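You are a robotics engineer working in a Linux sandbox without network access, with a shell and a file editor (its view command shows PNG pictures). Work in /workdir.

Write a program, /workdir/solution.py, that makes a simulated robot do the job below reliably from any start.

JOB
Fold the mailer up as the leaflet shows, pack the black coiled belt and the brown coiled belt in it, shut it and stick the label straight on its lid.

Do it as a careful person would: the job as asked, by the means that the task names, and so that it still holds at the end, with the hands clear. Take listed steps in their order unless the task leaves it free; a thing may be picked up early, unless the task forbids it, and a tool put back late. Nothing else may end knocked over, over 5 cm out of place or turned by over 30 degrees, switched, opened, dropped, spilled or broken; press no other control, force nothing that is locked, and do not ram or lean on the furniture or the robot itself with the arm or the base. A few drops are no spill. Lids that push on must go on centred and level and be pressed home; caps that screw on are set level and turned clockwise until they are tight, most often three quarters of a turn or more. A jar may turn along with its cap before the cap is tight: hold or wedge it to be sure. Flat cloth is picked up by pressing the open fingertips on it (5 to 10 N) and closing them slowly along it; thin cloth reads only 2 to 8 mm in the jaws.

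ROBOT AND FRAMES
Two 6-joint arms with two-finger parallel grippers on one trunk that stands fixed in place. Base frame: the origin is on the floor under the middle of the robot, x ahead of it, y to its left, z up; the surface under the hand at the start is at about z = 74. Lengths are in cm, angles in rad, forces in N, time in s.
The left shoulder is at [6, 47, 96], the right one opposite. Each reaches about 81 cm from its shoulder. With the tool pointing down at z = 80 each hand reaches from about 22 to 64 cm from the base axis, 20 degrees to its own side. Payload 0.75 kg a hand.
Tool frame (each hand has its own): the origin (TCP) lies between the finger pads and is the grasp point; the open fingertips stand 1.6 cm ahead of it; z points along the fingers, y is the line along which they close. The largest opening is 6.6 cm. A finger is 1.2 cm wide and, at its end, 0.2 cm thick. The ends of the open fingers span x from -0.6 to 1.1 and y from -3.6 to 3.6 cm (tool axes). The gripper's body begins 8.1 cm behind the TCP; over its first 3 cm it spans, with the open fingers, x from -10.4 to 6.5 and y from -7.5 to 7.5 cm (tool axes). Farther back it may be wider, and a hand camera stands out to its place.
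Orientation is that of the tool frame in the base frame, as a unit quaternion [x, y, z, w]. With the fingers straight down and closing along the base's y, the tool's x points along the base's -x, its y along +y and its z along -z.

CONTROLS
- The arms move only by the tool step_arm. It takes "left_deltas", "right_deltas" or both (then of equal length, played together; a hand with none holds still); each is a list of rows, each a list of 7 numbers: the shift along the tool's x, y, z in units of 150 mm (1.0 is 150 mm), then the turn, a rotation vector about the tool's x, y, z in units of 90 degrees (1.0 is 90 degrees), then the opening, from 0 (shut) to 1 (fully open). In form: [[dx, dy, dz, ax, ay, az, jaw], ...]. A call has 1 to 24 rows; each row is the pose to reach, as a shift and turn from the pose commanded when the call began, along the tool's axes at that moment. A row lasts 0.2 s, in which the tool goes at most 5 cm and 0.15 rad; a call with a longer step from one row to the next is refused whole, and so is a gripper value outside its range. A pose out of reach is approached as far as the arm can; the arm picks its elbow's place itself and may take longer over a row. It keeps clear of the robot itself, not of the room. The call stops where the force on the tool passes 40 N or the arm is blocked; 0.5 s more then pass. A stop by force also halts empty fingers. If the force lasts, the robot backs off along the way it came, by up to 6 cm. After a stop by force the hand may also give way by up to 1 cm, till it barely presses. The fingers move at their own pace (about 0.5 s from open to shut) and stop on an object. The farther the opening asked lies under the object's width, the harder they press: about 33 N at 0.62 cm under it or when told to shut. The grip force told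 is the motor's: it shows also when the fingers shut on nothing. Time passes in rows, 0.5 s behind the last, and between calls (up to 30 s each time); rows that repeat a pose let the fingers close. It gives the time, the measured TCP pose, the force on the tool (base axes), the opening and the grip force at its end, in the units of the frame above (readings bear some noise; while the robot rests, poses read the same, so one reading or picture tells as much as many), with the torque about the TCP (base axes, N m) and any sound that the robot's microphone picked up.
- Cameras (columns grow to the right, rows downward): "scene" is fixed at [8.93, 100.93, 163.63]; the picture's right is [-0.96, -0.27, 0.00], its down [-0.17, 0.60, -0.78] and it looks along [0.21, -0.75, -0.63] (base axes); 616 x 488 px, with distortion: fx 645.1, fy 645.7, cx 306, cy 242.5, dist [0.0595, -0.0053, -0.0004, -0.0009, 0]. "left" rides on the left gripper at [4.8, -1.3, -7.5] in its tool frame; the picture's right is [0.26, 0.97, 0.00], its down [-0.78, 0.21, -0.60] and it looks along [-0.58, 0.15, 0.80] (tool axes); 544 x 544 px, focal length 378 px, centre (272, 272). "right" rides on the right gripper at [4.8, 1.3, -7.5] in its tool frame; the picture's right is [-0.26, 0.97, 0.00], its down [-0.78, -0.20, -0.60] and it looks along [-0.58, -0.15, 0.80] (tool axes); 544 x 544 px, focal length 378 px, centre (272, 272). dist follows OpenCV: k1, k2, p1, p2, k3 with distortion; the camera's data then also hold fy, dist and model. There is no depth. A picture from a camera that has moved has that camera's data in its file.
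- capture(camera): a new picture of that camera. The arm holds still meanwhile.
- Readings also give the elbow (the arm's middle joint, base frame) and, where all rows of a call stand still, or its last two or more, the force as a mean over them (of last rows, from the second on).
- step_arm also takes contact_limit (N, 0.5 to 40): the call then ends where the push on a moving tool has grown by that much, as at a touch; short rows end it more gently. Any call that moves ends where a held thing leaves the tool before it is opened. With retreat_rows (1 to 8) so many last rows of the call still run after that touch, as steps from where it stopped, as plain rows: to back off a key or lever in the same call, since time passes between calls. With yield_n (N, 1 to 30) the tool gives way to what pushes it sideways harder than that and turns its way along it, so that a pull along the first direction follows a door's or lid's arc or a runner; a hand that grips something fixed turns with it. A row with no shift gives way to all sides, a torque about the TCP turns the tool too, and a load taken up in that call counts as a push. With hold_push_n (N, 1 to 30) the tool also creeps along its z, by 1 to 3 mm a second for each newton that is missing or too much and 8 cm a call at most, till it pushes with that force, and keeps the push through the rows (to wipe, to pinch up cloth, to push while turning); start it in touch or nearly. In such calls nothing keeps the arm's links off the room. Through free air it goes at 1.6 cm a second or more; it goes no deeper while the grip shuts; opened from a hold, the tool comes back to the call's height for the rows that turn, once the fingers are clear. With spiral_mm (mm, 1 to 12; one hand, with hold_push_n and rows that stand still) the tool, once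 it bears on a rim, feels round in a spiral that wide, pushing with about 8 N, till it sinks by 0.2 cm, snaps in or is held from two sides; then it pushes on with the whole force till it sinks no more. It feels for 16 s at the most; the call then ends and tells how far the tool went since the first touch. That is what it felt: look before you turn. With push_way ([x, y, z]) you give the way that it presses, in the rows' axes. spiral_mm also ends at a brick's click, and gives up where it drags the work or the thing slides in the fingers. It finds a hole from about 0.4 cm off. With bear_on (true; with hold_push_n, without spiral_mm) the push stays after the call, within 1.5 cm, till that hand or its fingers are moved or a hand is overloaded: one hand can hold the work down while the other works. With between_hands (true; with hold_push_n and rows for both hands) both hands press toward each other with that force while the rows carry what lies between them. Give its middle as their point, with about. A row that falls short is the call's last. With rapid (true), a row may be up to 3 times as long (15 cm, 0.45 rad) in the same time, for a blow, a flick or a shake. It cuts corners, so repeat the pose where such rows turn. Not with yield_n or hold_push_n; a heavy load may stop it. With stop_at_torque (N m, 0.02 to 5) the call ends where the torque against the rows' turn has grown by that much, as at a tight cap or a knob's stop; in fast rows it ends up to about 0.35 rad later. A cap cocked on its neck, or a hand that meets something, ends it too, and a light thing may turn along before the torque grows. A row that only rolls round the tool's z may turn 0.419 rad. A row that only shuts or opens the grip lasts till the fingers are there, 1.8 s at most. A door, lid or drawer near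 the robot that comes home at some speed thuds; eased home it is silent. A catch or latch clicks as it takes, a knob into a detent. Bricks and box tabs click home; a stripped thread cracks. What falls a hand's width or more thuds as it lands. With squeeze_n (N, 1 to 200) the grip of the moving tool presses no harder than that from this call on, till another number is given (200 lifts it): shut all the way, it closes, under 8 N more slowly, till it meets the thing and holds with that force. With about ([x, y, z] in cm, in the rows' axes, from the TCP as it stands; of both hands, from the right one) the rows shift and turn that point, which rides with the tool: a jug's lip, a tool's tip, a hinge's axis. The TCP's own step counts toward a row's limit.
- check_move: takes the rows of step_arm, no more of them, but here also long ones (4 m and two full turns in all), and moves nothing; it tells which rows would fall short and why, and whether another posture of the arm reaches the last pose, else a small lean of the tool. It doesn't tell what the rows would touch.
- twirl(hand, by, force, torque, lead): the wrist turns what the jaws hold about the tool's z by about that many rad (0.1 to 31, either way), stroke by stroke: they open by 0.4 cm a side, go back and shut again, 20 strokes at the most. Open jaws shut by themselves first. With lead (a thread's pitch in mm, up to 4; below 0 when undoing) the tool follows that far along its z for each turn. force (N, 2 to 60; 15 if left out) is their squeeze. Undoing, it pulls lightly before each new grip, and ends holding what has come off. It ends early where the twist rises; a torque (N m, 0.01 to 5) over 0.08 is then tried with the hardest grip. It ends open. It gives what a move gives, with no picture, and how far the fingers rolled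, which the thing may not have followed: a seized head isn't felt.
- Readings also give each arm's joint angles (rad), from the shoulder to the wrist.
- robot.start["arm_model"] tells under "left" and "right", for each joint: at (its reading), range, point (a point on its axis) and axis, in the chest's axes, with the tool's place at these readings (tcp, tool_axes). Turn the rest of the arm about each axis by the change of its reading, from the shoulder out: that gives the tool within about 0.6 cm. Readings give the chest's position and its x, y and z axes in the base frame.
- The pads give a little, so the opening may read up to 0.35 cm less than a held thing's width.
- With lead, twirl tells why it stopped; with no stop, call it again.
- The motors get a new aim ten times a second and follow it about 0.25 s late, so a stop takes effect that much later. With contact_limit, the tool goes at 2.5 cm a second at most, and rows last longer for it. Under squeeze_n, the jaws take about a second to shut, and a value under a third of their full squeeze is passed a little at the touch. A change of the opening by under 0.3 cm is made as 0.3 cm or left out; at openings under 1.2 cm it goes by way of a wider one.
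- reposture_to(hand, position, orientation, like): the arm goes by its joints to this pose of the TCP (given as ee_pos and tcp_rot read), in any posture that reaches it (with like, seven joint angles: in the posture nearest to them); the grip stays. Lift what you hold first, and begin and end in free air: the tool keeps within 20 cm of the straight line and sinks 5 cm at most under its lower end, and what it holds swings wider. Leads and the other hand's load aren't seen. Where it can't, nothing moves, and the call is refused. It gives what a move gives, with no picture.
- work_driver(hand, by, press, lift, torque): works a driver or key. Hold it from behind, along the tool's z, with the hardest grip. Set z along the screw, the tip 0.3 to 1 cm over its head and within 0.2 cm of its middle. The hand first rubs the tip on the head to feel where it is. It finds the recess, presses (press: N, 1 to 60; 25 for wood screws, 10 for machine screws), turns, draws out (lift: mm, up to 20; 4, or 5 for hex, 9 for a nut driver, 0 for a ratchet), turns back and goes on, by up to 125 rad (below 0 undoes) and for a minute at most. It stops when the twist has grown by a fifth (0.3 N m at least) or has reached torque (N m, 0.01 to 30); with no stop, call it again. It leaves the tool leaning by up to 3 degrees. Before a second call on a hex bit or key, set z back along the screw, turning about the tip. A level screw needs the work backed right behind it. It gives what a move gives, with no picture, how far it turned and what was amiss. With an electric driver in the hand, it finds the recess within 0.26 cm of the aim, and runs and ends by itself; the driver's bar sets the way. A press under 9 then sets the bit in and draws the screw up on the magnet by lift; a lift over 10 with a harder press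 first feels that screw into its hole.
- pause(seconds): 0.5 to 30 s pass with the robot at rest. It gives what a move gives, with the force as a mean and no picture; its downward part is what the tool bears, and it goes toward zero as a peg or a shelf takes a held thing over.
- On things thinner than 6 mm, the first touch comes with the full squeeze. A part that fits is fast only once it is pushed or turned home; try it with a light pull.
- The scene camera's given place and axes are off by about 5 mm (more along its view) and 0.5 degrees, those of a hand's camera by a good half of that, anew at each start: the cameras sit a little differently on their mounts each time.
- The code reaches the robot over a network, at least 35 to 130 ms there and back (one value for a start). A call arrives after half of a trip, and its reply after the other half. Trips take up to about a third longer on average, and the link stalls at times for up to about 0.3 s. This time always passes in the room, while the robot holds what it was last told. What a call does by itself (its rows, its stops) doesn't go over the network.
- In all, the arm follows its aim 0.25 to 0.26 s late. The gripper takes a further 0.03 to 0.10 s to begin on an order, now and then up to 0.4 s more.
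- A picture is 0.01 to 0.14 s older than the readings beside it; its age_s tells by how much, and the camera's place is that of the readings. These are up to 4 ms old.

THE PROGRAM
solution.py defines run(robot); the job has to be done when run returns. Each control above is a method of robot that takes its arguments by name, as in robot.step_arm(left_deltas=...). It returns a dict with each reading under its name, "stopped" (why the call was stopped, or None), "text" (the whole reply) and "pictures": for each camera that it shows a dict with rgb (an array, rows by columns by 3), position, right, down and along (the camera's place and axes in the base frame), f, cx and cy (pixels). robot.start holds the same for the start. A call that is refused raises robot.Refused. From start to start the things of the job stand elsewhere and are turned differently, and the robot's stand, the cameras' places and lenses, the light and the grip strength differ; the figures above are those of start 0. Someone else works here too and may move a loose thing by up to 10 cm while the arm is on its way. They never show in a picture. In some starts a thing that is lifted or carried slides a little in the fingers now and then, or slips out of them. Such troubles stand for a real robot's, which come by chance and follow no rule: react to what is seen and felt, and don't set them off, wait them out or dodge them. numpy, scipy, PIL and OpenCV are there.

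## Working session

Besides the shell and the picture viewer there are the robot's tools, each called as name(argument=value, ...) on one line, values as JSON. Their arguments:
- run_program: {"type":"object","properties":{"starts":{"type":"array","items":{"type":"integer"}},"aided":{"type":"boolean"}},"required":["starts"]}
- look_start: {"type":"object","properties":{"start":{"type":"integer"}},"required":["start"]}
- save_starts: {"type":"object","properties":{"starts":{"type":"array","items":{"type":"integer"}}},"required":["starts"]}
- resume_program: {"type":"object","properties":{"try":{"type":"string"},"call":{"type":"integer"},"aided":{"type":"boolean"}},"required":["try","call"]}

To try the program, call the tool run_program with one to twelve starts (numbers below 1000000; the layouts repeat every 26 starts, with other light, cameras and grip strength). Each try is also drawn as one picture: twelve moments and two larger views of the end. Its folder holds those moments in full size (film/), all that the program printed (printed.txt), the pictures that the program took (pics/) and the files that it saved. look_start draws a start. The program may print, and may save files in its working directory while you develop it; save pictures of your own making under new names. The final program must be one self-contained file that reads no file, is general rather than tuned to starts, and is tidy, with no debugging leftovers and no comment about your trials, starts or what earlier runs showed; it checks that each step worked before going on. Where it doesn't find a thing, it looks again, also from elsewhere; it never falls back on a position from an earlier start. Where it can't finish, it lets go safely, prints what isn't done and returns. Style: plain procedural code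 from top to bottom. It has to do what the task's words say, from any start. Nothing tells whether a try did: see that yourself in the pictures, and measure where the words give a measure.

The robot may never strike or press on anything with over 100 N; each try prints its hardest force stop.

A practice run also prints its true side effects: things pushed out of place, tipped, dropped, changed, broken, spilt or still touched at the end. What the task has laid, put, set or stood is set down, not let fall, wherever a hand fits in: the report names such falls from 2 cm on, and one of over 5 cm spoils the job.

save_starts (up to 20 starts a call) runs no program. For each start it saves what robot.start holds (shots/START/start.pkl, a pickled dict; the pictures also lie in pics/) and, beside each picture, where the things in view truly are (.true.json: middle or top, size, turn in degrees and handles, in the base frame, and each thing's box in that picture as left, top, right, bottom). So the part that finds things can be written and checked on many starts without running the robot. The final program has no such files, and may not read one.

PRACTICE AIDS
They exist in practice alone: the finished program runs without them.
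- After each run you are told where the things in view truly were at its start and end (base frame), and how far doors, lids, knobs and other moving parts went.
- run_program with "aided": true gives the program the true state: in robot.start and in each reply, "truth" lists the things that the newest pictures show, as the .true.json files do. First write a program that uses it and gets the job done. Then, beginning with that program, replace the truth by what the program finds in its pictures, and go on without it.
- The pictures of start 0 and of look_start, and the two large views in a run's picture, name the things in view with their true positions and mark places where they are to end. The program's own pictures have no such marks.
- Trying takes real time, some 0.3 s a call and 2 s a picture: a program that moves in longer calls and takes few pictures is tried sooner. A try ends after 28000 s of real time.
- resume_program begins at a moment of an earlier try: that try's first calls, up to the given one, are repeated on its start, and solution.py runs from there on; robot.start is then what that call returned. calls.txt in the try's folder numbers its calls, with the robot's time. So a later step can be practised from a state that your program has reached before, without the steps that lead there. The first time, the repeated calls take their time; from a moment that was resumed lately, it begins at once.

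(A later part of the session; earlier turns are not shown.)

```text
truly, at the end (base frame, cm): mailer middle [34.5, -0.2, 74.1], turned -122.0 degrees; coiled belt middle [57.8, 29.9, 74.9], turned -177.0 degrees; mailer inside top [34.8, -0.4, 74.3], turned -122.0 degrees; coiled belt middle [34.8, 22.9, 74.9], turned 113.0 degrees; label middle [34.4, -30.5, 81.5], turned -71.0 degrees; label feeder middle [38.5, -29.1, 77.7], turned -71.0 degrees; coiled belt middle [43.4, 35.8, 74.9], turned -130.0 degrees; mailer right inner wall middle [24.8, -15.7, 74.1], turned to -0.0 degrees (shut 90.0, open 0.0); mailer right wall top middle [26.5, -13.0, 74.1], turned to -0.0 degrees (shut 90.0, open 0.0); mailer left front ear middle [33.4, 13.2, 74.1], turned to -0.0 degrees (shut 90.0, open 0.0); mailer right back ear middle [35.6, -13.5, 74.1], turned to 0.0 degrees (shut 90.0, open 0.0); mailer right lid wing middle [42.9, -17.0, 74.1], turned to 0.0 degrees (shut 90.0, open 0.0); mailer right outer wall middle [28.3, -10.2, 74.1], turned to -0.0 degrees (shut 90.0, open 0.0); mailer left inner wall middle [44.1, 15.4, 74.1], turned to -0.0 degrees (shut 90.0, open 0.0); mailer left wall top middle [42.4, 12.6, 74.1], turned to -0.0 degrees (shut 90.0, open 0.0); mailer left outer wall middle [40.7, 9.9, 74.1], turned to -0.0 degrees (shut 90.0, open 0.0)
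truly, parts that move: mailer right back ear turns from 90 (shut) to 0 (open) degrees: 0 at the start, 0 to 0 on the way, 0 at the end; mailer right outer wall turns from 90 (shut) to 0 (open) degrees: -0 at the start, -0 to -0 on the way, -0 at the end; mailer right wall top turns from 90 (shut) to 0 (open) degrees: -0 at the start, -0 to -0 on the way, -0 at the end; mailer right inner wall turns from 90 (shut) to 0 (open) degrees: -0 at the start, -0 to -0 on the way, -0 at the end; mailer right lid wing turns from 90 (shut) to 0 (open) degrees: 0 at the start, 0 to 0 on the way, 0 at the end; mailer back wall turns from 90 (shut) to 0 (open) degrees: -0 at the start, -0 to -0 on the way, -0 at the end; mailer right front ear turns from 90 (shut) to 0 (open) degrees: -0 at the start, -0 to -0 on the way, -0 at the end; mailer lid turns from 90 (shut) to 0 (open) degrees: -0 at the start, -0 to -0 on the way, -0 at the end

start 108: the program crashed; ended at 209 s after 99 calls; force stops 0; side effects: pk box left back ear is still touched; picture: runs/079_start108/film.png
truly, at the start (base frame, cm): mailer middle [28.3, 7.5, 74.1], turned -107.0 degrees; coiled belt middle [52.2, 20.6, 74.9], turned 123.0 degrees; mailer inside top [28.6, 7.3, 74.3], turned -107.0 degrees; coiled belt middle [52.3, 30.2, 74.9], turned 98.0 degrees; label middle [41.1, -31.9, 81.5], turned -53.0 degrees; coiled belt middle [38.4, 35.8, 74.9], turned -130.0 degrees; mailer left inner wall middle [33.6, 24.9, 74.1], turned to -0.0 degrees (shut 90.0, open 0.0); mailer left wall top middle [32.6, 21.9, 74.1], turned to -0.0 degrees (shut 90.0, open 0.0); mailer left back ear middle [39.0, 15.4, 74.1], turned to 0.0 degrees (shut 90.0, open 0.0); mailer left outer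 wall middle [31.7, 18.7, 74.1], turned to -0.0 degrees (shut 90.0, open 0.0); mailer right back ear middle [32.7, -5.1, 74.1], turned to 0.0 degrees (shut 90.0, open 0.0); mailer right outer wall middle [24.8, -3.8, 74.1], turned to -0.0 degrees (shut 90.0, open 0.0); mailer right wall top middle [23.9, -7.0, 74.1], turned to -0.0 degrees (shut 90.0, open 0.0); mailer right inner wall middle [22.9, -10.0, 74.1], turned to -0.0 degrees (shut 90.0, open 0.0); mailer left lid wing middle [46.5, 12.2, 74.1], turned to 0.0 degrees (shut 90.0, open 0.0); mailer leaflet middle [70.1, 15.5, 87.3], turned -85.0 degrees
truly, at the end (base frame, cm): mailer middle [41.1, 6.5, 74.1], turned -107.0 degrees; coiled belt middle [59.3, 42.6, 74.9], turned 127.0 degrees; mailer inside top [41.5, 6.4, 74.3], turned -107.0 degrees; coiled belt middle [51.1, 34.3, 74.9], turned 98.0 degrees; label middle [41.1, -31.9, 81.5], turned -53.0 degrees; mailer left back ear middle [49.1, 15.1, 77.1], turned to 24.5 degrees (shut 90.0, open 0.0); mailer left outer wall middle [44.5, 17.8, 74.2], turned to 0.0 degrees (shut 90.0, open 0.0); mailer left wall top middle [45.5, 21.0, 74.2], turned to 0.0 degrees (shut 90.0, open 0.0); mailer left lid wing middle [52.2, 13.5, 84.5], turned to 0.1 degrees (shut 90.0, open 0.0); mailer left inner wall middle [46.4, 24.0, 74.2], turned to 0.0 degrees (shut 90.0, open 0.0); mailer back wall middle [46.9, 4.8, 77.0], turned to 71.7 degrees (shut 90.0, open 0.0); mailer left front ear middle [36.6, 19.1, 74.2], turned to 0.0 degrees (shut 90.0, open 0.0); mailer right lid wing middle [46.4, -5.4, 84.5], turned to 0.1 degrees (shut 90.0, open 0.0); mailer lid middle [49.3, 4.0, 84.5], turned to 0.2 degrees (shut 90.0, open 0.0); mailer front wall middle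 [33.4, 8.9, 74.2], turned to 0.0 degrees (shut 90.0, open 0.0); mailer right back ear middle [43.8, -5.5, 76.8], turned to 0.0 degrees (shut 90.0, open 0.0)
truly, parts that move: mailer left inner wall turns from 90 (shut) to 0 (open) degrees: -0 at the start, -0 to -0 on the way, 0 at the end; mailer left wall top turns from 90 (shut) to 0 (open) degrees: -0 at the start, -0 to -0 on the way, 0 at the end; mailer left back ear turns from 90 (shut) to 0 (open) degrees: 0 at the start, 0 to 52.8 on the way, 24.5 at the end; mailer left outer wall turns from 90 (shut) to 0 (open) degrees: -0 at the start, -0 to -0 on the way, 0 at the end; mailer right back ear turns from 90 (shut) to 0 (open) degrees: 0 at the start, 0 to 0 on the way, 0 at the end; mailer right outer wall turns from 90 (shut) to 0 (open) degrees: -0 at the start, -0 to -0 on the way, 0 at the end; mailer right wall top turns from 90 (shut) to 0 (open) degrees: -0 at the start, -0 to -0 on the way, -0 at the end; mailer right inner wall turns from 90 (shut) to 0 (open) degrees: -0 at the start, -0 to -0 on the way, -0 at the end
Traceback (most recent call last):
  File "solution.py", line 2023, in run
    try: _run(robot)
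         ~~~~^^^^^^^
  File "solution.py", line 1886, in run
    step()
    ~~~~^^
  File "solution.py", line 1853, in fold_first_corner
    ensure('raise the back wall', lambda: S['fold']['back'] > 35, raise_back_wall)
    ~~~~~~^^^^^^^^^^^^^^^^^^^^^^^^^^^^^^^^^^^^^^^^^^^^^^^^^^^^^^^^^^^^^^^^^^^^^^^^
  File "solution.py", line 1826, in ensure
    step(*args)
    ~~~~^^^^^^^
  File "solution.py", line 1279, in raise_back_wall
    make_room((crease_back_wall, h))
    ~~~~~~~~~^^^^^^^^^^^^^^^^^^^^^^^
  File "solution.py", line 1119, in make_room
    observe(OTHER[holder or 'right'])
    ~~~~~~~^^^^^^^^^^^^^^^^^^^^^^^^^^
  File "solution.py", line 995, in observe
    track([watch(h, middle, box_axes() @ mirror(h) @ way, 31) for way in ([-0.42, 0.2, 0.88], [-0.12, 0.74, 0.66])])
    ~~~~~^^^^^^^^^^^^^^^^^^^^^^^^^^^^^^^^^^^^^^^^^^^^^^^^^^^^^^^^^^^^^^^^^^^^^^^^^^^^^^^^^^^^^^^^^^^^^^^^^^^^^^^^^^^
  File "solution.py", line 2001, in track
    save_state('s%d' % S['robot'].n)
    ~~~~~~~~~~^^^^^^^^^^^^^^^^^^^^^^
  File "solution.py", line 1950, in save_state
    pickle.dump(d, open(name + '.pkl', 'wb'))
    ~~~~~~~~~~~^^^^^^^^^^^^^^^^^^^^^^^^^^^^^^
_pickle.PicklingError: Can't pickle <class '<run_path>.Pose'>: import of module '<run_path>' failed

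start 109: the program crashed; ended at 169 s after 84 calls; force stops 0; side effects: pk box left back ear is still touched; picture: runs/079_start109/film.png
truly, at the start (base frame, cm): mailer middle [34.6, -2.6, 74.1], turned -73.0 degrees; coiled belt middle [48.4, 22.2, 74.9], turned 87.0 degrees; mailer inside top [34.9, -2.5, 74.3], turned -73.0 degrees; coiled belt middle [68.5, 34.0, 74.9], turned 136.0 degrees; label middle [54.5, -35.3, 81.5], turned -95.0 degrees; mailer left back ear middle [39.1, 10.0, 74.1], turned to 0.0 degrees (shut 90.0, open 0.0); mailer left inner wall middle [29.3, 14.9, 74.1], turned to -0.0 degrees (shut 90.0, open 0.0); mailer left wall top middle [30.2, 11.9, 74.1], turned to -0.0 degrees (shut 90.0, open 0.0); mailer left lid wing middle [47.1, 11.5, 74.1], turned to 0.0 degrees (shut 90.0, open 0.0); mailer left outer wall middle [31.2, 8.7, 74.1], turned to -0.0 degrees (shut 90.0, open 0.0); mailer right front ear middle [30.0, -15.1, 74.1], turned to -0.0 degrees (shut 90.0, open 0.0); mailer right outer wall middle [38.0, -13.9, 74.1], turned to -0.0 degrees (shut 90.0, open 0.0); mailer right wall top middle [38.9, -17.0, 74.1], turned to -0.0 degrees (shut 90.0, open 0.0); coiled belt middle [48.4, 30.8, 74.9], turned -130.0 degrees; mailer front wall middle [26.8, -4.9, 74.1], turned to 0.0 degrees (shut 90.0, open 0.0); mailer back wall middle [42.3, -0.2, 74.1], turned to -0.0 degrees (shut 90.0, open 0.0)
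truly, at the end (base frame, cm): mailer middle [43.7, -1.9, 74.2], turned -96.0 degrees; coiled belt middle [37.0, 35.6, 74.9], turned 86.0 degrees; mailer inside top [44.1, -2.0, 74.3], turned -96.0 degrees; coiled belt middle [68.5, 34.0, 74.9], turned 136.0 degrees; label middle [54.5, -35.3, 81.5], turned -95.0 degrees; mailer left back ear middle [50.1, 8.1, 77.0], turned to 19.1 degrees (shut 90.0, open 0.0); mailer left outer wall middle [44.9, 9.8, 74.2], turned to 0.0 degrees (shut 90.0, open 0.0); mailer left wall top middle [45.3, 13.1, 74.2], turned to 0.0 degrees (shut 90.0, open 0.0); mailer left lid wing middle [53.3, 7.0, 84.5], turned to 0.1 degrees (shut 90.0, open 0.0); mailer left inner wall middle [45.6, 16.3, 74.2], turned to 0.0 degrees (shut 90.0, open 0.0); mailer back wall middle [49.8, -2.5, 77.0], turned to 71.5 degrees (shut 90.0, open 0.0); mailer left front ear middle [36.9, 9.6, 74.2], turned to 0.1 degrees (shut 90.0, open 0.0); mailer right lid wing middle [51.2, -12.6, 84.5], turned to 0.1 degrees (shut 90.0, open 0.0); mailer lid middle [52.3, -2.8, 84.5], turned to 0.1 degrees (shut 90.0, open 0.0); mailer right back ear middle [48.6, -13.2, 76.8], turned to 0.1 degrees (shut 90.0, open 0.0); mailer front wall middle [35.7, -1.1, 74.2], turned to 0.0 degrees (shut 90.0, open 0.0)
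truly, parts that move: mailer left back ear turns from 90 (shut) to 0 (open) degrees: 0 at the start, 0 to 54 on the way, 19.1 at the end; mailer left inner wall turns from 90 (shut) to 0 (open) degrees: -0 at the start, -0 to -0 on the way, 0 at the end; mailer left wall top turns from 90 (shut) to 0 (open) degrees: -0 at the start, -0 to -0 on the way, 0 at the end; mailer left lid wing turns from 90 (shut) to 0 (open) degrees: 0 at the start, 0 to 0.1 on the way, 0.1 at the end; mailer left outer wall turns from 90 (shut) to 0 (open) degrees: -0 at the start, -0 to -0 on the way, 0 at the end; mailer right front ear turns from 90 (shut) to 0 (open) degrees: -0 at the start, -0 to -0 on the way, -0 at the end; mailer right outer wall turns from 90 (shut) to 0 (open) degrees: -0 at the start, -0 to -0 on the way, 0 at the end; mailer right wall top turns from 90 (shut) to 0 (open) degrees: -0 at the start, -0 to -0 on the way, -0 at the end
Traceback (most recent call last):
  File "solution.py", line 2023, in run
    try: _run(robot)
         ~~~~^^^^^^^
  File "solution.py", line 1886, in run
    step()
    ~~~~^^
  File "solution.py", line 1853, in fold_first_corner
    ensure('raise the back wall', lambda: S['fold']['back'] > 35, raise_back_wall)
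    ~~~~~~^^^^^^^^^^^^^^^^^^^^^^^^^^^^^^^^^^^^^^^^^^^^^^^^^^^^^^^^^^^^^^^^^^^^^^^^
  File "solution.py", line 1826, in ensure
    step(*args)
    ~~~~^^^^^^^
  File "solution.py", line 1279, in raise_back_wall
    make_room((crease_back_wall, h))
    ~~~~~~~~~^^^^^^^^^^^^^^^^^^^^^^^
  File "solution.py", line 1119, in make_room
    observe(OTHER[holder or 'right'])
    ~~~~~~~^^^^^^^^^^^^^^^^^^^^^^^^^^
  File "solution.py", line 995, in observe
    track([watch(h, middle, box_axes() @ mirror(h) @ way, 31) for way in ([-0.42, 0.2, 0.88], [-0.12, 0.74, 0.66])])
    ~~~~~^^^^^^^^^^^^^^^^^^^^^^^^^^^^^^^^^^^^^^^^^^^^^^^^^^^^^^^^^^^^^^^^^^^^^^^^^^^^^^^^^^^^^^^^^^^^^^^^^^^^^^^^^^^
  File "solution.py", line 2001, in track
    save_state('s%d' % S['robot'].n)
    ~~~~~~~~~~^^^^^^^^^^^^^^^^^^^^^^
  File "solution.py", line 1950, in save_state
    pickle.dump(d, open(name + '.pkl', 'wb'))
    ~~~~~~~~~~~^^^^^^^^^^^^^^^^^^^^^^^^^^^^^^
_pickle.PicklingError: Can't pickle <class '<run_path>.Pose'>: import of module '<run_path>' failed

start 110: the program crashed; ended at 178 s after 81 calls; force stops 0; side effects: none; picture: runs/079_start110/film.png
truly, at the start (base frame, cm): mailer middle [38.4, -1.3, 74.1], turned -83.0 degrees; coiled belt middle [36.1, 33.1, 74.9], turned -99.0 degrees; mailer inside top [38.8, -1.2, 74.3], turned -83.0 degrees; coiled belt middle [50.4, 21.1, 74.9], turned -51.0 degrees; label middle [61.5, -34.3, 81.5], turned -121.0 degrees; mailer left inner wall middle [36.4, 16.9, 74.1], turned to -0.0 degrees (shut 90.0, open 0.0); mailer left wall top middle [36.7, 13.7, 74.1], turned to -0.0 degrees (shut 90.0, open 0.0); mailer left outer wall middle [37.1, 10.5, 74.1], turned to -0.0 degrees (shut 90.0, open 0.0); mailer left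 back ear middle [45.1, 10.3, 74.1], turned to 0.0 degrees (shut 90.0, open 0.0); mailer left front ear middle [29.3, 8.5, 74.1], turned to -0.0 degrees (shut 90.0, open 0.0); coiled belt middle [48.4, 30.8, 74.9], turned -130.0 degrees; mailer right front ear middle [31.8, -12.8, 74.1], turned to -0.0 degrees (shut 90.0, open 0.0); mailer front wall middle [30.4, -2.2, 74.1], turned to 0.0 degrees (shut 90.0, open 0.0); mailer left lid wing middle [53.3, 10.4, 74.1], turned to 0.0 degrees (shut 90.0, open 0.0); mailer right outer wall middle [39.8, -13.0, 74.1], turned to -0.0 degrees (shut 90.0, open 0.0); mailer right wall top middle [40.2, -16.2, 74.1], turned to -0.0 degrees (shut 90.0, open 0.0)
truly, at the end (base frame, cm): mailer middle [37.2, -1.1, 74.2], turned -78.0 degrees; coiled belt middle [36.1, 33.1, 74.9], turned -99.0 degrees; mailer inside top [37.6, -1.1, 74.3], turned -78.0 degrees; coiled belt middle [57.4, 35.7, 74.9], turned -50.0 degrees; label middle [61.5, -34.3, 81.5], turned -121.0 degrees; mailer left inner wall middle [33.6, 16.8, 74.2], turned to 0.0 degrees (shut 90.0, open 0.0); mailer left wall top middle [34.2, 13.7, 74.2], turned to -0.0 degrees (shut 90.0, open 0.0); mailer left outer wall middle [34.9, 10.4, 74.2], turned to 0.0 degrees (shut 90.0, open 0.0); mailer left front ear middle [27.3, 7.8, 74.2], turned to 0.0 degrees (shut 90.0, open 0.0); mailer left back ear middle [42.9, 11.0, 74.2], turned to 0.0 degrees (shut 90.0, open 0.0); mailer front wall middle [29.3, -2.7, 74.2], turned to 0.0 degrees (shut 90.0, open 0.0); mailer left lid wing middle [51.0, 11.7, 74.2], turned to 0.0 degrees (shut 90.0, open 0.0); coiled belt middle [48.4, 30.8, 74.9], turned -130.0 degrees; mailer back wall middle [45.2, 0.5, 74.2], turned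 to -0.0 degrees (shut 90.0, open 0.0); mailer lid middle [53.0, 2.1, 74.2], turned to 0.0 degrees (shut 90.0, open 0.0); mailer right inner wall middle [40.9, -19.0, 74.2], turned to 0.2 degrees (shut 90.0, open 0.0)
truly, parts that move: mailer left inner wall turns from 90 (shut) to 0 (open) degrees: -0 at the start, -0 to 0.1 on the way, 0 at the end; mailer left wall top turns from 90 (shut) to 0 (open) degrees: -0 at the start, -0 to -0 on the way, -0 at the end; mailer left outer wall turns from 90 (shut) to 0 (open) degrees: -0 at the start, -0 to -0 on the way, 0 at the end; mailer left back ear turns from 90 (shut) to 0 (open) degrees: 0 at the start, 0 to 0 on the way, 0 at the end; mailer left front ear turns from 90 (shut) to 0 (open) degrees: -0 at the start, -0 to -0 on the way, 0 at the end; mailer right front ear turns from 90 (shut) to 0 (open) degrees: -0 at the start, -0 to -0 on the way, 0 at the end; mailer front wall turns from 90 (shut) to 0 (open) degrees: 0 at the start, 0 to 0 on the way, 0 at the end; mailer left lid wing turns from 90 (shut) to 0 (open) degrees: 0 at the start, 0 to 0 on the way, 0 at the end
Traceback (most recent call last):
  File "solution.py", line 2023, in run
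    try: _run(robot)
         ~~~~^^^^^^^
  File "solution.py", line 1886, in run
    step()
    ~~~~^^
  File "solution.py", line 1853, in fold_first_corner
    ensure('raise the back wall', lambda: S['fold']['back'] > 35, raise_back_wall)
    ~~~~~~^^^^^^^^^^^^^^^^^^^^^^^^^^^^^^^^^^^^^^^^^^^^^^^^^^^^^^^^^^^^^^^^^^^^^^^^
  File "solution.py", line 1826, in ensure
    step(*args)
    ~~~~^^^^^^^
  File "solution.py", line 1276, in raise_back_wall
    make_room((hold_back_wall, OTHER[h]), (pick_up_back_wall, h))
    ~~~~~~~~~^^^^^^^^^^^^^^^^^^^^^^^^^^^^^^^^^^^^^^^^^^^^^^^^^^^^
  File "solution.py", line 1119, in make_room
    observe(OTHER[holder or 'right'])
    ~~~~~~~^^^^^^^^^^^^^^^^^^^^^^^^^^
  File "solution.py", line 995, in observe
    track([watch(h, middle, box_axes() @ mirror(h) @ way, 31) for way in ([-0.42, 0.2, 0.88], [-0.12, 0.74, 0.66])])
    ~~~~~^^^^^^^^^^^^^^^^^^^^^^^^^^^^^^^^^^^^^^^^^^^^^^^^^^^^^^^^^^^^^^^^^^^^^^^^^^^^^^^^^^^^^^^^^^^^^^^^^^^^^^^^^^^
  File "solution.py", line 2001, in track
    save_state('s%d' % S['robot'].n)
    ~~~~~~~~~~^^^^^^^^^^^^^^^^^^^^^^
  File "solution.py", line 1950, in save_state
    pickle.dump(d, open(name + '.pkl', 'wb'))
    ~~~~~~~~~~~^^^^^^^^^^^^^^^^^^^^^^^^^^^^^^
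_pickle.PicklingError: Can't pickle <class '<run_path>.Pose'>: import of module '<run_path>' failed

start 112: the program crashed; ended at 167 s after 80 calls; force stops 0; side effects: none; picture: runs/079_start112/film.png
truly, at the start (base frame, cm): mailer middle [30.3, -2.6, 74.1], turned -127.0 degrees; coiled belt middle [33.3, 37.0, 74.9], turned -69.0 degrees; mailer inside top [30.7, -2.8, 74.3], turned -127.0 degrees; coiled belt middle [54.1, 15.8, 74.9], turned 148.0 degrees; label middle [52.1, -27.5, 81.5], turned -100.0 degrees; mailer right back ear middle [30.3, -16.0, 74.1], turned to 0.0 degrees (shut 90.0, open 0.0); mailer back wall middle [36.8, -7.5, 74.1], turned to -0.0 degrees (shut 90.0, open 0.0); mailer right lid wing middle [37.3, -20.1, 74.1], turned to 0.0 degrees (shut 90.0, open 0.0); mailer right outer wall middle [23.3, -12.0, 74.1], turned to -0.0 degrees (shut 90.0, open 0.0); mailer lid middle [43.2, -12.2, 74.1], turned to -0.0 degrees (shut 90.0, open 0.0); mailer right wall top middle [21.3, -14.7, 74.1], turned to -0.0 degrees (shut 90.0, open 0.0); mailer right inner wall middle [19.4, -17.2, 74.1], turned to -0.0 degrees (shut 90.0, open 0.0); mailer tuck flap middle [49.2, -16.8, 74.1], turned to -0.0 degrees (shut 90.0, open 0.0); mailer front wall middle [23.9, 2.3, 74.1], turned to 0.0 degrees (shut 90.0, open 0.0); mailer left back ear middle [43.2, 1.2, 74.1], turned to 0.0 degrees (shut 90.0, open 0.0); coiled belt middle [43.4, 25.8, 74.9], turned -130.0 degrees
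truly, at the end (base frame, cm): mailer middle [36.6, -1.7, 74.2], turned -85.0 degrees; coiled belt middle [33.3, 37.0, 74.9], turned -69.0 degrees; mailer inside top [37.0, -1.7, 74.3], turned -85.0 degrees; coiled belt middle [54.6, 25.9, 74.9], turned 147.0 degrees; label middle [52.1, -27.5, 81.5], turned -100.0 degrees; mailer left inner wall middle [34.9, 16.5, 74.2], turned to 0.1 degrees (shut 90.0, open 0.0); mailer left wall top middle [35.2, 13.3, 74.2], turned to -0.1 degrees (shut 90.0, open 0.0); mailer left outer wall middle [35.5, 10.1, 74.2], turned to 0.0 degrees (shut 90.0, open 0.0); mailer left front ear middle [27.7, 8.3, 74.2], turned to 0.0 degrees (shut 90.0, open 0.0); mailer left back ear middle [43.5, 9.7, 74.2], turned to 0.0 degrees (shut 90.0, open 0.0); coiled belt middle [43.4, 25.8, 74.9], turned -130.0 degrees; mailer front wall middle [28.5, -2.4, 74.2], turned to 0.0 degrees (shut 90.0, open 0.0); mailer back wall middle [44.7, -0.9, 74.2], turned to -0.0 degrees (shut 90.0, open 0.0); mailer left lid wing middle [51.7, 9.6, 74.2], turned to 0.0 degrees (shut 90.0, open 0.0); mailer lid middle [52.6, -0.2, 74.1], turned to -0.0 degrees (shut 90.0, open 0.0); mailer right inner wall middle [38.3, -19.9, 74.2], turned to -0.0 degrees (shut 90.0, open 0.0)
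truly, parts that move: mailer right back ear turns from 90 (shut) to 0 (open) degrees: 0 at the start, 0 to 0.1 on the way, 0.1 at the end; mailer back wall turns from 90 (shut) to 0 (open) degrees: -0 at the start, -0 to -0 on the way, -0 at the end; mailer right lid wing turns from 90 (shut) to 0 (open) degrees: 0 at the start, 0 to 0 on the way, 0 at the end; mailer right outer wall turns from 90 (shut) to 0 (open) degrees: -0 at the start, -0 to -0 on the way, 0 at the end; mailer lid turns from 90 (shut) to 0 (open) degrees: -0 at the start, -0 to -0 on the way, -0 at the end; mailer right wall top turns from 90 (shut) to 0 (open) degrees: -0 at the start, -0 to 0.1 on the way, 0.1 at the end; mailer right inner wall turns from 90 (shut) to 0 (open) degrees: -0 at the start, -0 to -0 on the way, -0 at the end; mailer tuck flap turns from 90 (shut) to 0 (open) degrees: -0 at the start, -0 to -0 on the way, -0 at the end
Traceback (most recent call last):
  File "solution.py", line 2023, in run
    try: _run(robot)
         ~~~~^^^^^^^
  File "solution.py", line 1886, in run
    step()
    ~~~~^^
  File "solution.py", line 1853, in fold_first_corner
    ensure('raise the back wall', lambda: S['fold']['back'] > 35, raise_back_wall)
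    ~~~~~~^^^^^^^^^^^^^^^^^^^^^^^^^^^^^^^^^^^^^^^^^^^^^^^^^^^^^^^^^^^^^^^^^^^^^^^^
  File "solution.py", line 1826, in ensure
    step(*args)
    ~~~~^^^^^^^
  File "solution.py", line 1276, in raise_back_wall
    make_room((hold_back_wall, OTHER[h]), (pick_up_back_wall, h))
    ~~~~~~~~~^^^^^^^^^^^^^^^^^^^^^^^^^^^^^^^^^^^^^^^^^^^^^^^^^^^^
  File "solution.py", line 1119, in make_room
    observe(OTHER[holder or 'right'])
    ~~~~~~~^^^^^^^^^^^^^^^^^^^^^^^^^^
  File "solution.py", line 995, in observe
    track([watch(h, middle, box_axes() @ mirror(h) @ way, 31) for way in ([-0.42, 0.2, 0.88], [-0.12, 0.74, 0.66])])
    ~~~~~^^^^^^^^^^^^^^^^^^^^^^^^^^^^^^^^^^^^^^^^^^^^^^^^^^^^^^^^^^^^^^^^^^^^^^^^^^^^^^^^^^^^^^^^^^^^^^^^^^^^^^^^^^^
  File "solution.py", line 2001, in track
    save_state('s%d' % S['robot'].n)
    ~~~~~~~~~~^^^^^^^^^^^^^^^^^^^^^^
  File "solution.py", line 1950, in save_state
    pickle.dump(d, open(name + '.pkl', 'wb'))
    ~~~~~~~~~~~^^^^^^^^^^^^^^^^^^^^^^^^^^^^^^
_pickle.PicklingError: Can't pickle <class '<run_path>.Pose'>: import of module '<run_path>' failed

start 113: the program crashed; ended at 171 s after 80 calls; force stops 0; side effects: none; picture: runs/079_start113/film.png
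truly, at the start (base frame, cm): mailer middle [35.7, 5.9, 74.1], turned -94.0 degrees; coiled belt middle [58.0, 30.3, 74.9], turned -62.0 degrees; mailer inside top [36.1, 5.9, 74.3], turned -94.0 degrees; coiled belt middle [61.2, 15.0, 74.9], turned -19.0 degrees; label middle [32.1, -29.2, 81.5], turned -97.0 degrees; mailer right inner wall middle [34.6, -12.3, 74.1], turned to -0.0 degrees (shut 90.0, open 0.0); mailer right wall top middle [34.8, -9.1, 74.1], turned to -0.0 degrees (shut 90.0, open 0.0); mailer right outer wall middle [35.0, -5.9, 74.1], turned to -0.0 degrees (shut 90.0, open 0.0); mailer left wall top middle [36.7, 21.0, 74.1], turned to -0.0 degrees (shut 90.0, open 0.0); mailer right front ear middle [27.1, -4.3, 74.1], turned to -0.0 degrees (shut 90.0, open 0.0); mailer left outer wall middle [36.5, 17.7, 74.1], turned to -0.0 degrees (shut 90.0, open 0.0); mailer left inner wall middle [36.9, 24.2, 74.1], turned to -0.0 degrees (shut 90.0, open 0.0); mailer right back ear middle [43.0, -5.3, 74.1], turned to 0.0 degrees (shut 90.0, open 0.0); mailer left front ear middle [28.4, 17.1, 74.1], turned to -0.0 degrees (shut 90.0, open 0.0); mailer left back ear middle [44.3, 16.2, 74.1], turned to 0.0 degrees (shut 90.0, open 0.0); label feeder middle [36.4, -29.7, 77.7], turned -97.0 degrees
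truly, at the end (base frame, cm): mailer middle [36.0, 4.3, 74.2], turned -85.0 degrees; coiled belt middle [58.0, 30.3, 74.9], turned -62.0 degrees; mailer inside top [36.4, 4.3, 74.3], turned -85.0 degrees; coiled belt middle [56.5, 40.5, 74.9], turned -19.0 degrees; label middle [32.1, -29.2, 81.5], turned -97.0 degrees; mailer left inner wall middle [34.6, 22.5, 74.2], turned to 0.0 degrees (shut 90.0, open 0.0); mailer left wall top middle [34.8, 19.3, 74.2], turned to -0.0 degrees (shut 90.0, open 0.0); mailer left outer wall middle [35.1, 16.1, 74.2], turned to 0.0 degrees (shut 90.0, open 0.0); mailer left front ear middle [27.3, 14.4, 74.2], turned to 0.0 degrees (shut 90.0, open 0.0); coiled belt middle [43.4, 30.8, 74.9], turned -130.0 degrees; mailer left back ear middle [43.1, 15.6, 74.2], turned to 0.0 degrees (shut 90.0, open 0.0); label feeder middle [36.4, -29.7, 77.7], turned -97.0 degrees; mailer front wall middle [28.0, 3.6, 74.2], turned to 0.0 degrees (shut 90.0, open 0.0); mailer left lid wing middle [51.3, 15.4, 74.2], turned to 0.0 degrees (shut 90.0, open 0.0); mailer back wall middle [44.1, 4.9, 74.2], turned to -0.0 degrees (shut 90.0, open 0.0); mailer lid middle [52.0, 5.6, 74.1], turned to 0.0 degrees (shut 90.0, open 0.0)
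truly, parts that move: mailer right inner wall turns from 90 (shut) to 0 (open) degrees: -0 at the start, -0 to -0 on the way, 0 at the end; mailer right wall top turns from 90 (shut) to 0 (open) degrees: -0 at the start, -0 to -0 on the way, -0 at the end; mailer right outer wall turns from 90 (shut) to 0 (open) degrees: -0 at the start, -0 to -0 on the way, 0 at the end; mailer left wall top turns from 90 (shut) to 0 (open) degrees: -0 at the start, -0.1 to -0 on the way, -0 at the end; mailer right front ear turns from 90 (shut) to 0 (open) degrees: -0 at the start, -0 to -0 on the way, 0 at the end; mailer left outer wall turns from 90 (shut) to 0 (open) degrees: -0 at the start, -0 to -0 on the way, 0 at the end; mailer left inner wall turns from 90 (shut) to 0 (open) degrees: -0 at the start, -0 to 0.1 on the way, 0 at the end; mailer right back ear turns from 90 (shut) to 0 (open) degrees: 0 at the start, 0 to 0 on the way, 0 at the end
Traceback (most recent call last):
  File "solution.py", line 2023, in run
    try: _run(robot)
         ~~~~^^^^^^^
  File "solution.py", line 1886, in run
    step()
    ~~~~^^
  File "solution.py", line 1853, in fold_first_corner
    ensure('raise the back wall', lambda: S['fold']['back'] > 35, raise_back_wall)
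    ~~~~~~^^^^^^^^^^^^^^^^^^^^^^^^^^^^^^^^^^^^^^^^^^^^^^^^^^^^^^^^^^^^^^^^^^^^^^^^
  File "solution.py", line 1826, in ensure
    step(*args)
    ~~~~^^^^^^^
  File "solution.py", line 1276, in raise_back_wall
    make_room((hold_back_wall, OTHER[h]), (pick_up_back_wall, h))
    ~~~~~~~~~^^^^^^^^^^^^^^^^^^^^^^^^^^^^^^^^^^^^^^^^^^^^^^^^^^^^
  File "solution.py", line 1119, in make_room
    observe(OTHER[holder or 'right'])
    ~~~~~~~^^^^^^^^^^^^^^^^^^^^^^^^^^
  File "solution.py", line 995, in observe
    track([watch(h, middle, box_axes() @ mirror(h) @ way, 31) for way in ([-0.42, 0.2, 0.88], [-0.12, 0.74, 0.66])])
    ~~~~~^^^^^^^^^^^^^^^^^^^^^^^^^^^^^^^^^^^^^^^^^^^^^^^^^^^^^^^^^^^^^^^^^^^^^^^^^^^^^^^^^^^^^^^^^^^^^^^^^^^^^^^^^^^
  File "solution.py", line 2001, in track
    save_state('s%d' % S['robot'].n)
    ~~~~~~~~~~^^^^^^^^^^^^^^^^^^^^^^
  File "solution.py", line 1950, in save_state
    pickle.dump(d, open(name + '.pkl', 'wb'))
    ~~~~~~~~~~~^^^^^^^^^^^^^^^^^^^^^^^^^^^^^^
_pickle.PicklingError: Can't pickle <class '<run_path>.Pose'>: import of module '<run_path>' failed

start 116: the program crashed; ended at 1199 s after 471 calls; force stops 0; side effects: none; picture: runs/079_start116/film.png
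truly, at the start (base frame, cm): mailer middle [22.7, -0.1, 74.1], turned -86.0 degrees; coiled belt middle [29.0, 35.3, 74.9], turned -44.0 degrees; coiled belt middle [58.8, 30.0, 74.9], turned -67.0 degrees; label middle [45.4, -28.1, 81.5], turned -80.0 degrees; mailer right back ear middle [31.3, -10.3, 74.1], turned to 0.0 degrees (shut 90.0, open 0.0); mailer right lid wing middle [39.4, -8.9, 74.1], turned to 0.0 degrees (shut 90.0, open 0.0); mailer back wall middle [30.8, 0.4, 74.1], turned to -0.0 degrees (shut 90.0, open 0.0); mailer lid middle [38.8, 0.9, 74.1], turned to -0.0 degrees (shut 90.0, open 0.0); mailer right outer wall middle [23.5, -11.9, 74.1], turned to -0.0 degrees (shut 90.0, open 0.0); mailer right wall top middle [23.7, -15.1, 74.1], turned to -0.0 degrees (shut 90.0, open 0.0); mailer right inner wall middle [23.9, -18.3, 74.1], turned to -0.0 degrees (shut 90.0, open 0.0); mailer tuck flap middle [46.3, 1.4, 74.1], turned to -0.0 degrees (shut 90.0, open 0.0); coiled belt middle [38.4, 30.8, 74.9], turned -130.0 degrees; mailer left lid wing middle [38.2, 10.7, 74.1], turned to 0.0 degrees (shut 90.0, open 0.0); mailer left back ear middle [30.0, 11.1, 74.1], turned to 0.0 degrees (shut 90.0, open 0.0); label feeder middle [49.6, -27.4, 77.7], turned -80.0 degrees
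truly, at the end (base frame, cm): mailer middle [40.9, 8.7, 74.1], turned -80.0 degrees; coiled belt middle [40.8, 12.0, 75.2], turned -172.0 degrees; mailer inside top [41.3, 8.8, 74.3], turned -80.0 degrees; coiled belt middle [58.8, 30.0, 74.9], turned -67.0 degrees; label middle [45.4, -28.1, 81.5], turned -80.0 degrees; mailer left lid wing middle [42.7, 16.5, 85.1], turned to 97.8 degrees (shut 90.0, open 0.0); mailer left wall top middle [39.4, 17.1, 80.0], turned to 93.6 degrees (shut 90.0, open 0.0); coiled belt middle [38.4, 30.8, 74.9], turned -130.0 degrees; mailer left outer wall middle [39.3, 17.4, 77.1], turned to 89.5 degrees (shut 90.0, open 0.0); mailer left inner wall middle [39.4, 16.7, 77.1], turned to 85.7 degrees (shut 90.0, open 0.0); mailer tuck flap middle [44.0, 9.2, 91.1], turned to 65.9 degrees (shut 90.0, open 0.0); mailer lid middle [46.2, 9.6, 85.0], turned to -1.2 degrees (shut 90.0, open 0.0); mailer front wall middle [35.8, 7.8, 77.1], turned to 89.4 degrees (shut 90.0, open 0.0); mailer back wall middle [46.0, 9.6, 77.1], turned to 89.4 degrees (shut 90.0, open 0.0); mailer right lid wing middle [45.4, 1.9, 85.1], turned to 95.6 degrees (shut 90.0, open 0.0); mailer right wall top middle [42.4, 0.3, 80.1], turned to 88.6 degrees (shut 90.0, open 0.0)
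truly, parts that move: mailer right back ear turns from 90 (shut) to 0 (open) degrees: 0 at the start, -13.8 to 155.3 on the way, 89.4 at the end; mailer right lid wing turns from 90 (shut) to 0 (open) degrees: 0 at the start, -1.8 to 161.1 on the way, 95.6 at the end; mailer back wall turns from 90 (shut) to 0 (open) degrees: -0 at the start, -0 to 101.4 on the way, 89.4 at the end; mailer lid turns from 90 (shut) to 0 (open) degrees: -0 at the start, -8.1 to 5.9 on the way, -1.2 at the end; mailer right outer wall turns from 90 (shut) to 0 (open) degrees: -0 at the start, -8.1 to 90.5 on the way, 89.5 at the end; mailer right wall top turns from 90 (shut) to 0 (open) degrees: -0 at the start, -0.3 to 99.4 on the way, 88.6 at the end; mailer right inner wall turns from 90 (shut) to 0 (open) degrees: -0 at the start, -0.3 to 110 on the way, 90.7 at the end; mailer tuck flap turns from 90 (shut) to 0 (open) degrees: -0 at the start, -0 to 114.3 on the way, 65.9 at the end
Traceback (most recent call last):
  File "solution.py", line 2023, in run
    try: _run(robot)
         ~~~~^^^^^^^
  File "solution.py", line 1886, in run
    step()
    ~~~~^^
  File "solution.py", line 1876, in pack_belts
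    ensure(f'pack the {colour} belt', lambda: colour not in S['belts'], pack_belt, colour)
    ~~~~~~^^^^^^^^^^^^^^^^^^^^^^^^^^^^^^^^^^^^^^^^^^^^^^^^^^^^^^^^^^^^^^^^^^^^^^^^^^^^^^^^
  File "solution.py", line 1826, in ensure
    step(*args)
    ~~~~^^^^^^^
  File "solution.py", line 1648, in pack_belt
    observe(h)
    ~~~~~~~^^^
  File "solution.py", line 995, in observe
    track([watch(h, middle, box_axes() @ mirror(h) @ way, 31) for way in ([-0.42, 0.2, 0.88], [-0.12, 0.74, 0.66])])
    ~~~~~^^^^^^^^^^^^^^^^^^^^^^^^^^^^^^^^^^^^^^^^^^^^^^^^^^^^^^^^^^^^^^^^^^^^^^^^^^^^^^^^^^^^^^^^^^^^^^^^^^^^^^^^^^^
  File "solution.py", line 2001, in track
    save_state('s%d' % S['robot'].n)
    ~~~~~~~~~~^^^^^^^^^^^^^^^^^^^^^^
  File "solution.py", line 1950, in save_state
    pickle.dump(d, open(name + '.pkl', 'wb'))
    ~~~~~~~~~~~^^^^^^^^^^^^^^^^^^^^^^^^^^^^^^
_pickle.PicklingError: Can't pickle <class '<run_path>.Pose'>: import of module '<run_path>' failed

start 121: the program crashed; ended at 1091 s after 444 calls; force stops 0; side effects: none; picture: runs/079_start121/film.png
truly, at the start (base frame, cm): mailer middle [37.1, 8.1, 74.1], turned -119.0 degrees; coiled belt middle [60.0, 22.9, 74.9], turned 76.0 degrees; mailer inside top [37.4, 7.9, 74.3], turned -119.0 degrees; coiled belt middle [52.8, 40.4, 74.9], turned 120.0 degrees; label middle [32.7, -28.8, 81.5], turned -76.0 degrees; mailer right outer wall middle [31.4, -2.3, 74.1], turned to -0.0 degrees (shut 90.0, open 0.0); mailer right wall top middle [29.8, -5.2, 74.1], turned to -0.0 degrees (shut 90.0, open 0.0); mailer right back ear middle [38.9, -5.2, 74.1], turned to 0.0 degrees (shut 90.0, open 0.0); mailer right inner wall middle [28.3, -8.0, 74.1], turned to -0.0 degrees (shut 90.0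, open 0.0); mailer right front ear middle [24.9, 2.4, 74.1], turned to -0.0 degrees (shut 90.0, open 0.0); mailer right lid wing middle [46.4, -8.3, 74.1], turned to 0.0 degrees (shut 90.0, open 0.0); coiled belt middle [43.4, 40.8, 74.9], turned -130.0 degrees; mailer back wall middle [44.2, 4.2, 74.1], turned to -0.0 degrees (shut 90.0, open 0.0); mailer left inner wall middle [45.8, 24.1, 74.1], turned to -0.0 degrees (shut 90.0, open 0.0); mailer left wall top middle [44.3, 21.3, 74.1], turned to -0.0 degrees (shut 90.0, open 0.0); mailer front wall middle [30.0, 11.9, 74.1], turned to 0.0 degrees (shut 90.0, open 0.0)
truly, at the end (base frame, cm): mailer middle [41.6, 7.0, 74.1], turned -80.0 degrees; coiled belt middle [42.0, 10.3, 75.2], turned -178.0 degrees; mailer inside top [42.0, 7.0, 74.3], turned -80.0 degrees; coiled belt middle [52.8, 40.4, 74.9], turned 120.0 degrees; label middle [32.7, -28.8, 81.5], turned -76.0 degrees; mailer left lid wing middle [43.4, 14.9, 85.1], turned to 96.2 degrees (shut 90.0, open 0.0); mailer left wall top middle [40.1, 15.3, 80.0], turned to 91.9 degrees (shut 90.0, open 0.0); mailer left outer wall middle [40.0, 15.7, 77.1], turned to 89.5 degrees (shut 90.0, open 0.0); mailer left inner wall middle [40.1, 15.0, 77.2], turned to 87.4 degrees (shut 90.0, open 0.0); mailer tuck flap middle [44.8, 7.5, 91.1], turned to 65.9 degrees (shut 90.0, open 0.0); mailer lid middle [46.9, 7.9, 85.0], turned to -1.3 degrees (shut 90.0, open 0.0); coiled belt middle [43.4, 40.8, 74.9], turned -130.0 degrees; mailer front wall middle [36.5, 6.0, 77.1], turned to 89.5 degrees (shut 90.0, open 0.0); mailer back wall middle [46.7, 7.9, 77.1], turned to 89.4 degrees (shut 90.0, open 0.0); label feeder middle [36.8, -27.7, 77.7], turned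 -76.0 degrees; mailer right lid wing middle [46.2, 0.1, 85.1], turned to 93.8 degrees (shut 90.0, open 0.0)
truly, parts that move: mailer right outer wall turns from 90 (shut) to 0 (open) degrees: -0 at the start, -11 to 90.4 on the way, 89.5 at the end; mailer right wall top turns from 90 (shut) to 0 (open) degrees: -0 at the start, -0.3 to 99.5 on the way, 83.4 at the end; mailer right back ear turns from 90 (shut) to 0 (open) degrees: 0 at the start, -17 to 153.6 on the way, 89.4 at the end; mailer right inner wall turns from 90 (shut) to 0 (open) degrees: -0 at the start, -0 to 110.2 on the way, 95.8 at the end; mailer right front ear turns from 90 (shut) to 0 (open) degrees: -0 at the start, -27.9 to 139.6 on the way, 89.4 at the end; mailer right lid wing turns from 90 (shut) to 0 (open) degrees: 0 at the start, -3 to 158.1 on the way, 93.8 at the end; mailer back wall turns from 90 (shut) to 0 (open) degrees: -0 at the start, -0 to 143.8 on the way, 89.4 at the end; mailer left inner wall turns from 90 (shut) to 0 (open) degrees: -0 at the start, -0.2 to 109.8 on the way, 87.4 at the end
Traceback (most recent call last):
  File "solution.py", line 2023, in run
    try: _run(robot)
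         ~~~~^^^^^^^
  File "solution.py", line 1886, in run
    step()
    ~~~~^^
  File "solution.py", line 1876, in pack_belts
    ensure(f'pack the {colour} belt', lambda: colour not in S['belts'], pack_belt, colour)
    ~~~~~~^^^^^^^^^^^^^^^^^^^^^^^^^^^^^^^^^^^^^^^^^^^^^^^^^^^^^^^^^^^^^^^^^^^^^^^^^^^^^^^^
  File "solution.py", line 1826, in ensure
    step(*args)
    ~~~~^^^^^^^
  File "solution.py", line 1648, in pack_belt
    observe(h)
    ~~~~~~~^^^
  File "solution.py", line 995, in observe
    track([watch(h, middle, box_axes() @ mirror(h) @ way, 31) for way in ([-0.42, 0.2, 0.88], [-0.12, 0.74, 0.66])])
    ~~~~~^^^^^^^^^^^^^^^^^^^^^^^^^^^^^^^^^^^^^^^^^^^^^^^^^^^^^^^^^^^^^^^^^^^^^^^^^^^^^^^^^^^^^^^^^^^^^^^^^^^^^^^^^^^
  File "solution.py", line 2001, in track
    save_state('s%d' % S['robot'].n)
    ~~~~~~~~~~^^^^^^^^^^^^^^^^^^^^^^
  File "solution.py", line 1950, in save_state
    pickle.dump(d, open(name + '.pkl', 'wb'))
    ~~~~~~~~~~~^^^^^^^^^^^^^^^^^^^^^^^^^^^^^^
_pickle.PicklingError: Can't pickle <class '<run_path>.Pose'>: import of module '<run_path>' failed

start 126: the program crashed; ended at 1111 s after 452 calls; force stops 1, the hardest at 40 N; side effects: none; picture: runs/079_start126/film.png
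truly, at the start (base frame, cm): mailer middle [35.8, 5.5, 74.1], turned -59.0 degrees; coiled belt middle [27.1, 32.4, 74.9], turned -81.0 degrees; mailer inside top [36.2, 5.7, 74.3], turned -59.0 degrees; coiled belt middle [55.5, 34.0, 74.9], turned 162.0 degrees; label middle [29.9, -32.8, 81.5], turned -90.0 degrees; mailer right front ear middle [34.6, -7.9, 74.1], turned to -0.0 degrees (shut 90.0, open 0.0); mailer right outer wall middle [42.0, -4.6, 74.1], turned to -0.0 degrees (shut 90.0, open 0.0); mailer front wall middle [28.9, 1.2, 74.1], turned to 0.0 degrees (shut 90.0, open 0.0); mailer right wall top middle [43.7, -7.4, 74.1], turned to -0.0 degrees (shut 90.0, open 0.0); mailer right inner wall middle [45.4, -10.1, 74.1], turned to -0.0 degrees (shut 90.0, open 0.0); coiled belt middle [43.4, 35.8, 74.9], turned -130.0 degrees; mailer right back ear middle [48.2, 0.4, 74.1], turned to 0.0 degrees (shut 90.0, open 0.0); mailer back wall middle [42.7, 9.7, 74.1], turned to -0.0 degrees (shut 90.0, open 0.0); mailer left front ear middle [23.4, 10.5, 74.1], turned to -0.0 degrees (shut 90.0, open 0.0); mailer left outer wall middle [29.7, 15.5, 74.1], turned to -0.0 degrees (shut 90.0, open 0.0); mailer left lid wing middle [44.4, 22.2, 74.1], turned to 0.0 degrees (shut 90.0, open 0.0)
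truly, at the end (base frame, cm): mailer middle [43.1, 8.2, 74.1], turned -64.0 degrees; coiled belt middle [42.8, 11.4, 75.2], turned -152.0 degrees; mailer inside top [43.4, 8.4, 74.3], turned -64.0 degrees; coiled belt middle [55.5, 34.0, 74.9], turned 162.0 degrees; label middle [29.9, -32.8, 81.5], turned -90.0 degrees; mailer left lid wing middle [42.8, 16.2, 85.1], turned to 99.4 degrees (shut 90.0, open 0.0); mailer left wall top middle [39.3, 15.9, 80.0], turned to 93.7 degrees (shut 90.0, open 0.0); mailer left outer wall middle [39.2, 16.2, 77.1], turned to 89.5 degrees (shut 90.0, open 0.0); mailer left inner wall middle [39.5, 15.5, 77.1], turned to 85.6 degrees (shut 90.0, open 0.0); mailer tuck flap middle [45.9, 9.6, 91.1], turned to 66.7 degrees (shut 90.0, open 0.0); mailer lid middle [47.9, 10.5, 85.0], turned to -1.2 degrees (shut 90.0, open 0.0); coiled belt middle [43.4, 35.8, 74.9], turned -130.0 degrees; label feeder middle [34.2, -32.8, 77.7], turned -90.0 degrees; mailer front wall middle [38.4, 5.9, 77.1], turned to 89.5 degrees (shut 90.0, open 0.0); mailer back wall middle [47.7, 10.5, 77.1], turned to 89.4 degrees (shut 90.0, open 0.0); mailer right lid wing middle [49.2, 3.0, 85.1], turned to 99.8 degrees (shut 90.0, open 0.0)
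truly, parts that move: mailer right front ear turns from 90 (shut) to 0 (open) degrees: -0 at the start, -36.6 to 138.2 on the way, 89.4 at the end; mailer right outer wall turns from 90 (shut) to 0 (open) degrees: -0 at the start, -8.9 to 90.4 on the way, 89.5 at the end; mailer front wall turns from 90 (shut) to 0 (open) degrees: 0 at the start, 0 to 149 on the way, 89.5 at the end; mailer right wall top turns from 90 (shut) to 0 (open) degrees: -0 at the start, -0.3 to 99 on the way, 90.6 at the end; mailer right inner wall turns from 90 (shut) to 0 (open) degrees: -0 at the start, -0.1 to 110 on the way, 88.7 at the end; mailer right back ear turns from 90 (shut) to 0 (open) degrees: 0 at the start, -13.8 to 153.4 on the way, 89.4 at the end; mailer back wall turns from 90 (shut) to 0 (open) degrees: -0 at the start, -0 to 142.7 on the way, 89.4 at the end; mailer left front ear turns from 90 (shut) to 0 (open) degrees: -0 at the start, -36.6 to 142.6 on the way, 89.4 at the end
Traceback (most recent call last):
  File "solution.py", line 2023, in run
    try: _run(robot)
         ~~~~^^^^^^^
  File "solution.py", line 1886, in run
    step()
    ~~~~^^
  File "solution.py", line 1876, in pack_belts
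    ensure(f'pack the {colour} belt', lambda: colour not in S['belts'], pack_belt, colour)
    ~~~~~~^^^^^^^^^^^^^^^^^^^^^^^^^^^^^^^^^^^^^^^^^^^^^^^^^^^^^^^^^^^^^^^^^^^^^^^^^^^^^^^^
  File "solution.py", line 1826, in ensure
    step(*args)
    ~~~~^^^^^^^
  File "solution.py", line 1648, in pack_belt
    observe(h)
    ~~~~~~~^^^
  File "solution.py", line 995, in observe
    track([watch(h, middle, box_axes() @ mirror(h) @ way, 31) for way in ([-0.42, 0.2, 0.88], [-0.12, 0.74, 0.66])])
    ~~~~~^^^^^^^^^^^^^^^^^^^^^^^^^^^^^^^^^^^^^^^^^^^^^^^^^^^^^^^^^^^^^^^^^^^^^^^^^^^^^^^^^^^^^^^^^^^^^^^^^^^^^^^^^^^
  File "solution.py", line 2001, in track
    save_state('s%d' % S['robot'].n)
    ~~~~~~~~~~^^^^^^^^^^^^^^^^^^^^^^
  File "solution.py", line 1950, in save_state
    pickle.dump(d, open(name + '.pkl', 'wb'))
    ~~~~~~~~~~~^^^^^^^^^^^^^^^^^^^^^^^^^^^^^^
_pickle.PicklingError: Can't pickle <class '<run_path>.Pose'>: import of module '<run_path>' failed

start 129: the program ran to its end; ended at 57 s after 32 calls; force stops 0; side effects: none; picture: runs/079_start129/film.png
truly, at the start (base frame, cm): mailer middle [37.7, -1.6, 74.1], turned -147.0 degrees; coiled belt middle [59.2, 15.9, 74.9], turned 114.0 degrees; mailer inside top [37.9, -1.9, 74.3], turned -147.0 degrees; coiled belt middle [63.2, -20.6, 74.9], turned 4.0 degrees; label middle [34.5, -32.3, 81.5], turned -134.0 degrees; mailer right lid wing middle [38.1, -20.4, 74.1], turned to 0.0 degrees (shut 90.0, open 0.0); label feeder middle [37.6, -35.3, 77.7], turned -134.0 degrees; mailer right back ear middle [33.0, -14.1, 74.1], turned to 0.0 degrees (shut 90.0, open 0.0); mailer front wall middle [33.3, 5.2, 74.1], turned to 0.0 degrees (shut 90.0, open 0.0); mailer lid middle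 [46.4, -15.1, 74.1], turned to -0.0 degrees (shut 90.0, open 0.0); mailer right front ear middle [24.4, -0.7, 74.1], turned to -0.0 degrees (shut 90.0, open 0.0); mailer back wall middle [42.1, -8.4, 74.1], turned to -0.0 degrees (shut 90.0, open 0.0); mailer tuck flap middle [50.5, -21.4, 74.1], turned to -0.0 degrees (shut 90.0, open 0.0); mailer right outer wall middle [27.8, -8.0, 74.1], turned to -0.0 degrees (shut 90.0, open 0.0); mailer right wall top middle [25.0, -9.8, 74.1], turned to -0.0 degrees (shut 90.0, open 0.0); mailer right inner wall middle [22.3, -11.5, 74.1], turned to -0.0 degrees (shut 90.0, open 0.0)
truly, at the end (base frame, cm): mailer middle [37.7, -1.6, 74.1], turned -147.0 degrees; coiled belt middle [59.2, 15.9, 74.9], turned 114.0 degrees; mailer inside top [37.9, -1.9, 74.3], turned -147.0 degrees; coiled belt middle [63.2, -20.6, 74.9], turned 4.0 degrees; label middle [34.5, -32.3, 81.5], turned -134.0 degrees; label feeder middle [37.6, -35.3, 77.7], turned -134.0 degrees; mailer right lid wing middle [38.1, -20.4, 74.1], turned to 0.0 degrees (shut 90.0, open 0.0); mailer right back ear middle [33.0, -14.1, 74.1], turned to 0.0 degrees (shut 90.0, open 0.0); mailer right inner wall middle [22.3, -11.5, 74.1], turned to -0.0 degrees (shut 90.0, open 0.0); mailer right wall top middle [25.0, -9.8, 74.1], turned to -0.0 degrees (shut 90.0, open 0.0); mailer right outer wall middle [27.8, -8.0, 74.1], turned to -0.0 degrees (shut 90.0, open 0.0); mailer tuck flap middle [50.5, -21.4, 74.1], turned to -0.0 degrees (shut 90.0, open 0.0); mailer lid middle [46.4, -15.1, 74.1], turned to -0.0 degrees (shut 90.0, open 0.0); mailer left front ear middle [42.4, 10.9, 74.1], turned to -0.0 degrees (shut 90.0, open 0.0); mailer back wall middle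 [42.1, -8.4, 74.1], turned to -0.0 degrees (shut 90.0, open 0.0); mailer front wall middle [33.3, 5.2, 74.1], turned to 0.0 degrees (shut 90.0, open 0.0)
truly, parts that move: mailer right lid wing turns from 90 (shut) to 0 (open) degrees: 0 at the start, 0 to 0 on the way, 0 at the end; mailer right back ear turns from 90 (shut) to 0 (open) degrees: 0 at the start, 0 to 0 on the way, 0 at the end; mailer front wall turns from 90 (shut) to 0 (open) degrees: 0 at the start, 0 to 0 on the way, 0 at the end; mailer lid turns from 90 (shut) to 0 (open) degrees: -0 at the start, -0 to -0 on the way, -0 at the end; mailer right front ear turns from 90 (shut) to 0 (open) degrees: -0 at the start, -0 to -0 on the way, -0 at the end; mailer back wall turns from 90 (shut) to 0 (open) degrees: -0 at the start, -0 to -0 on the way, -0 at the end; mailer tuck flap turns from 90 (shut) to 0 (open) degrees: -0 at the start, -0 to -0 on the way, -0 at the end; mailer right outer wall turns from 90 (shut) to 0 (open) degrees: -0 at the start, -0 to -0 on the way, -0 at the end
```

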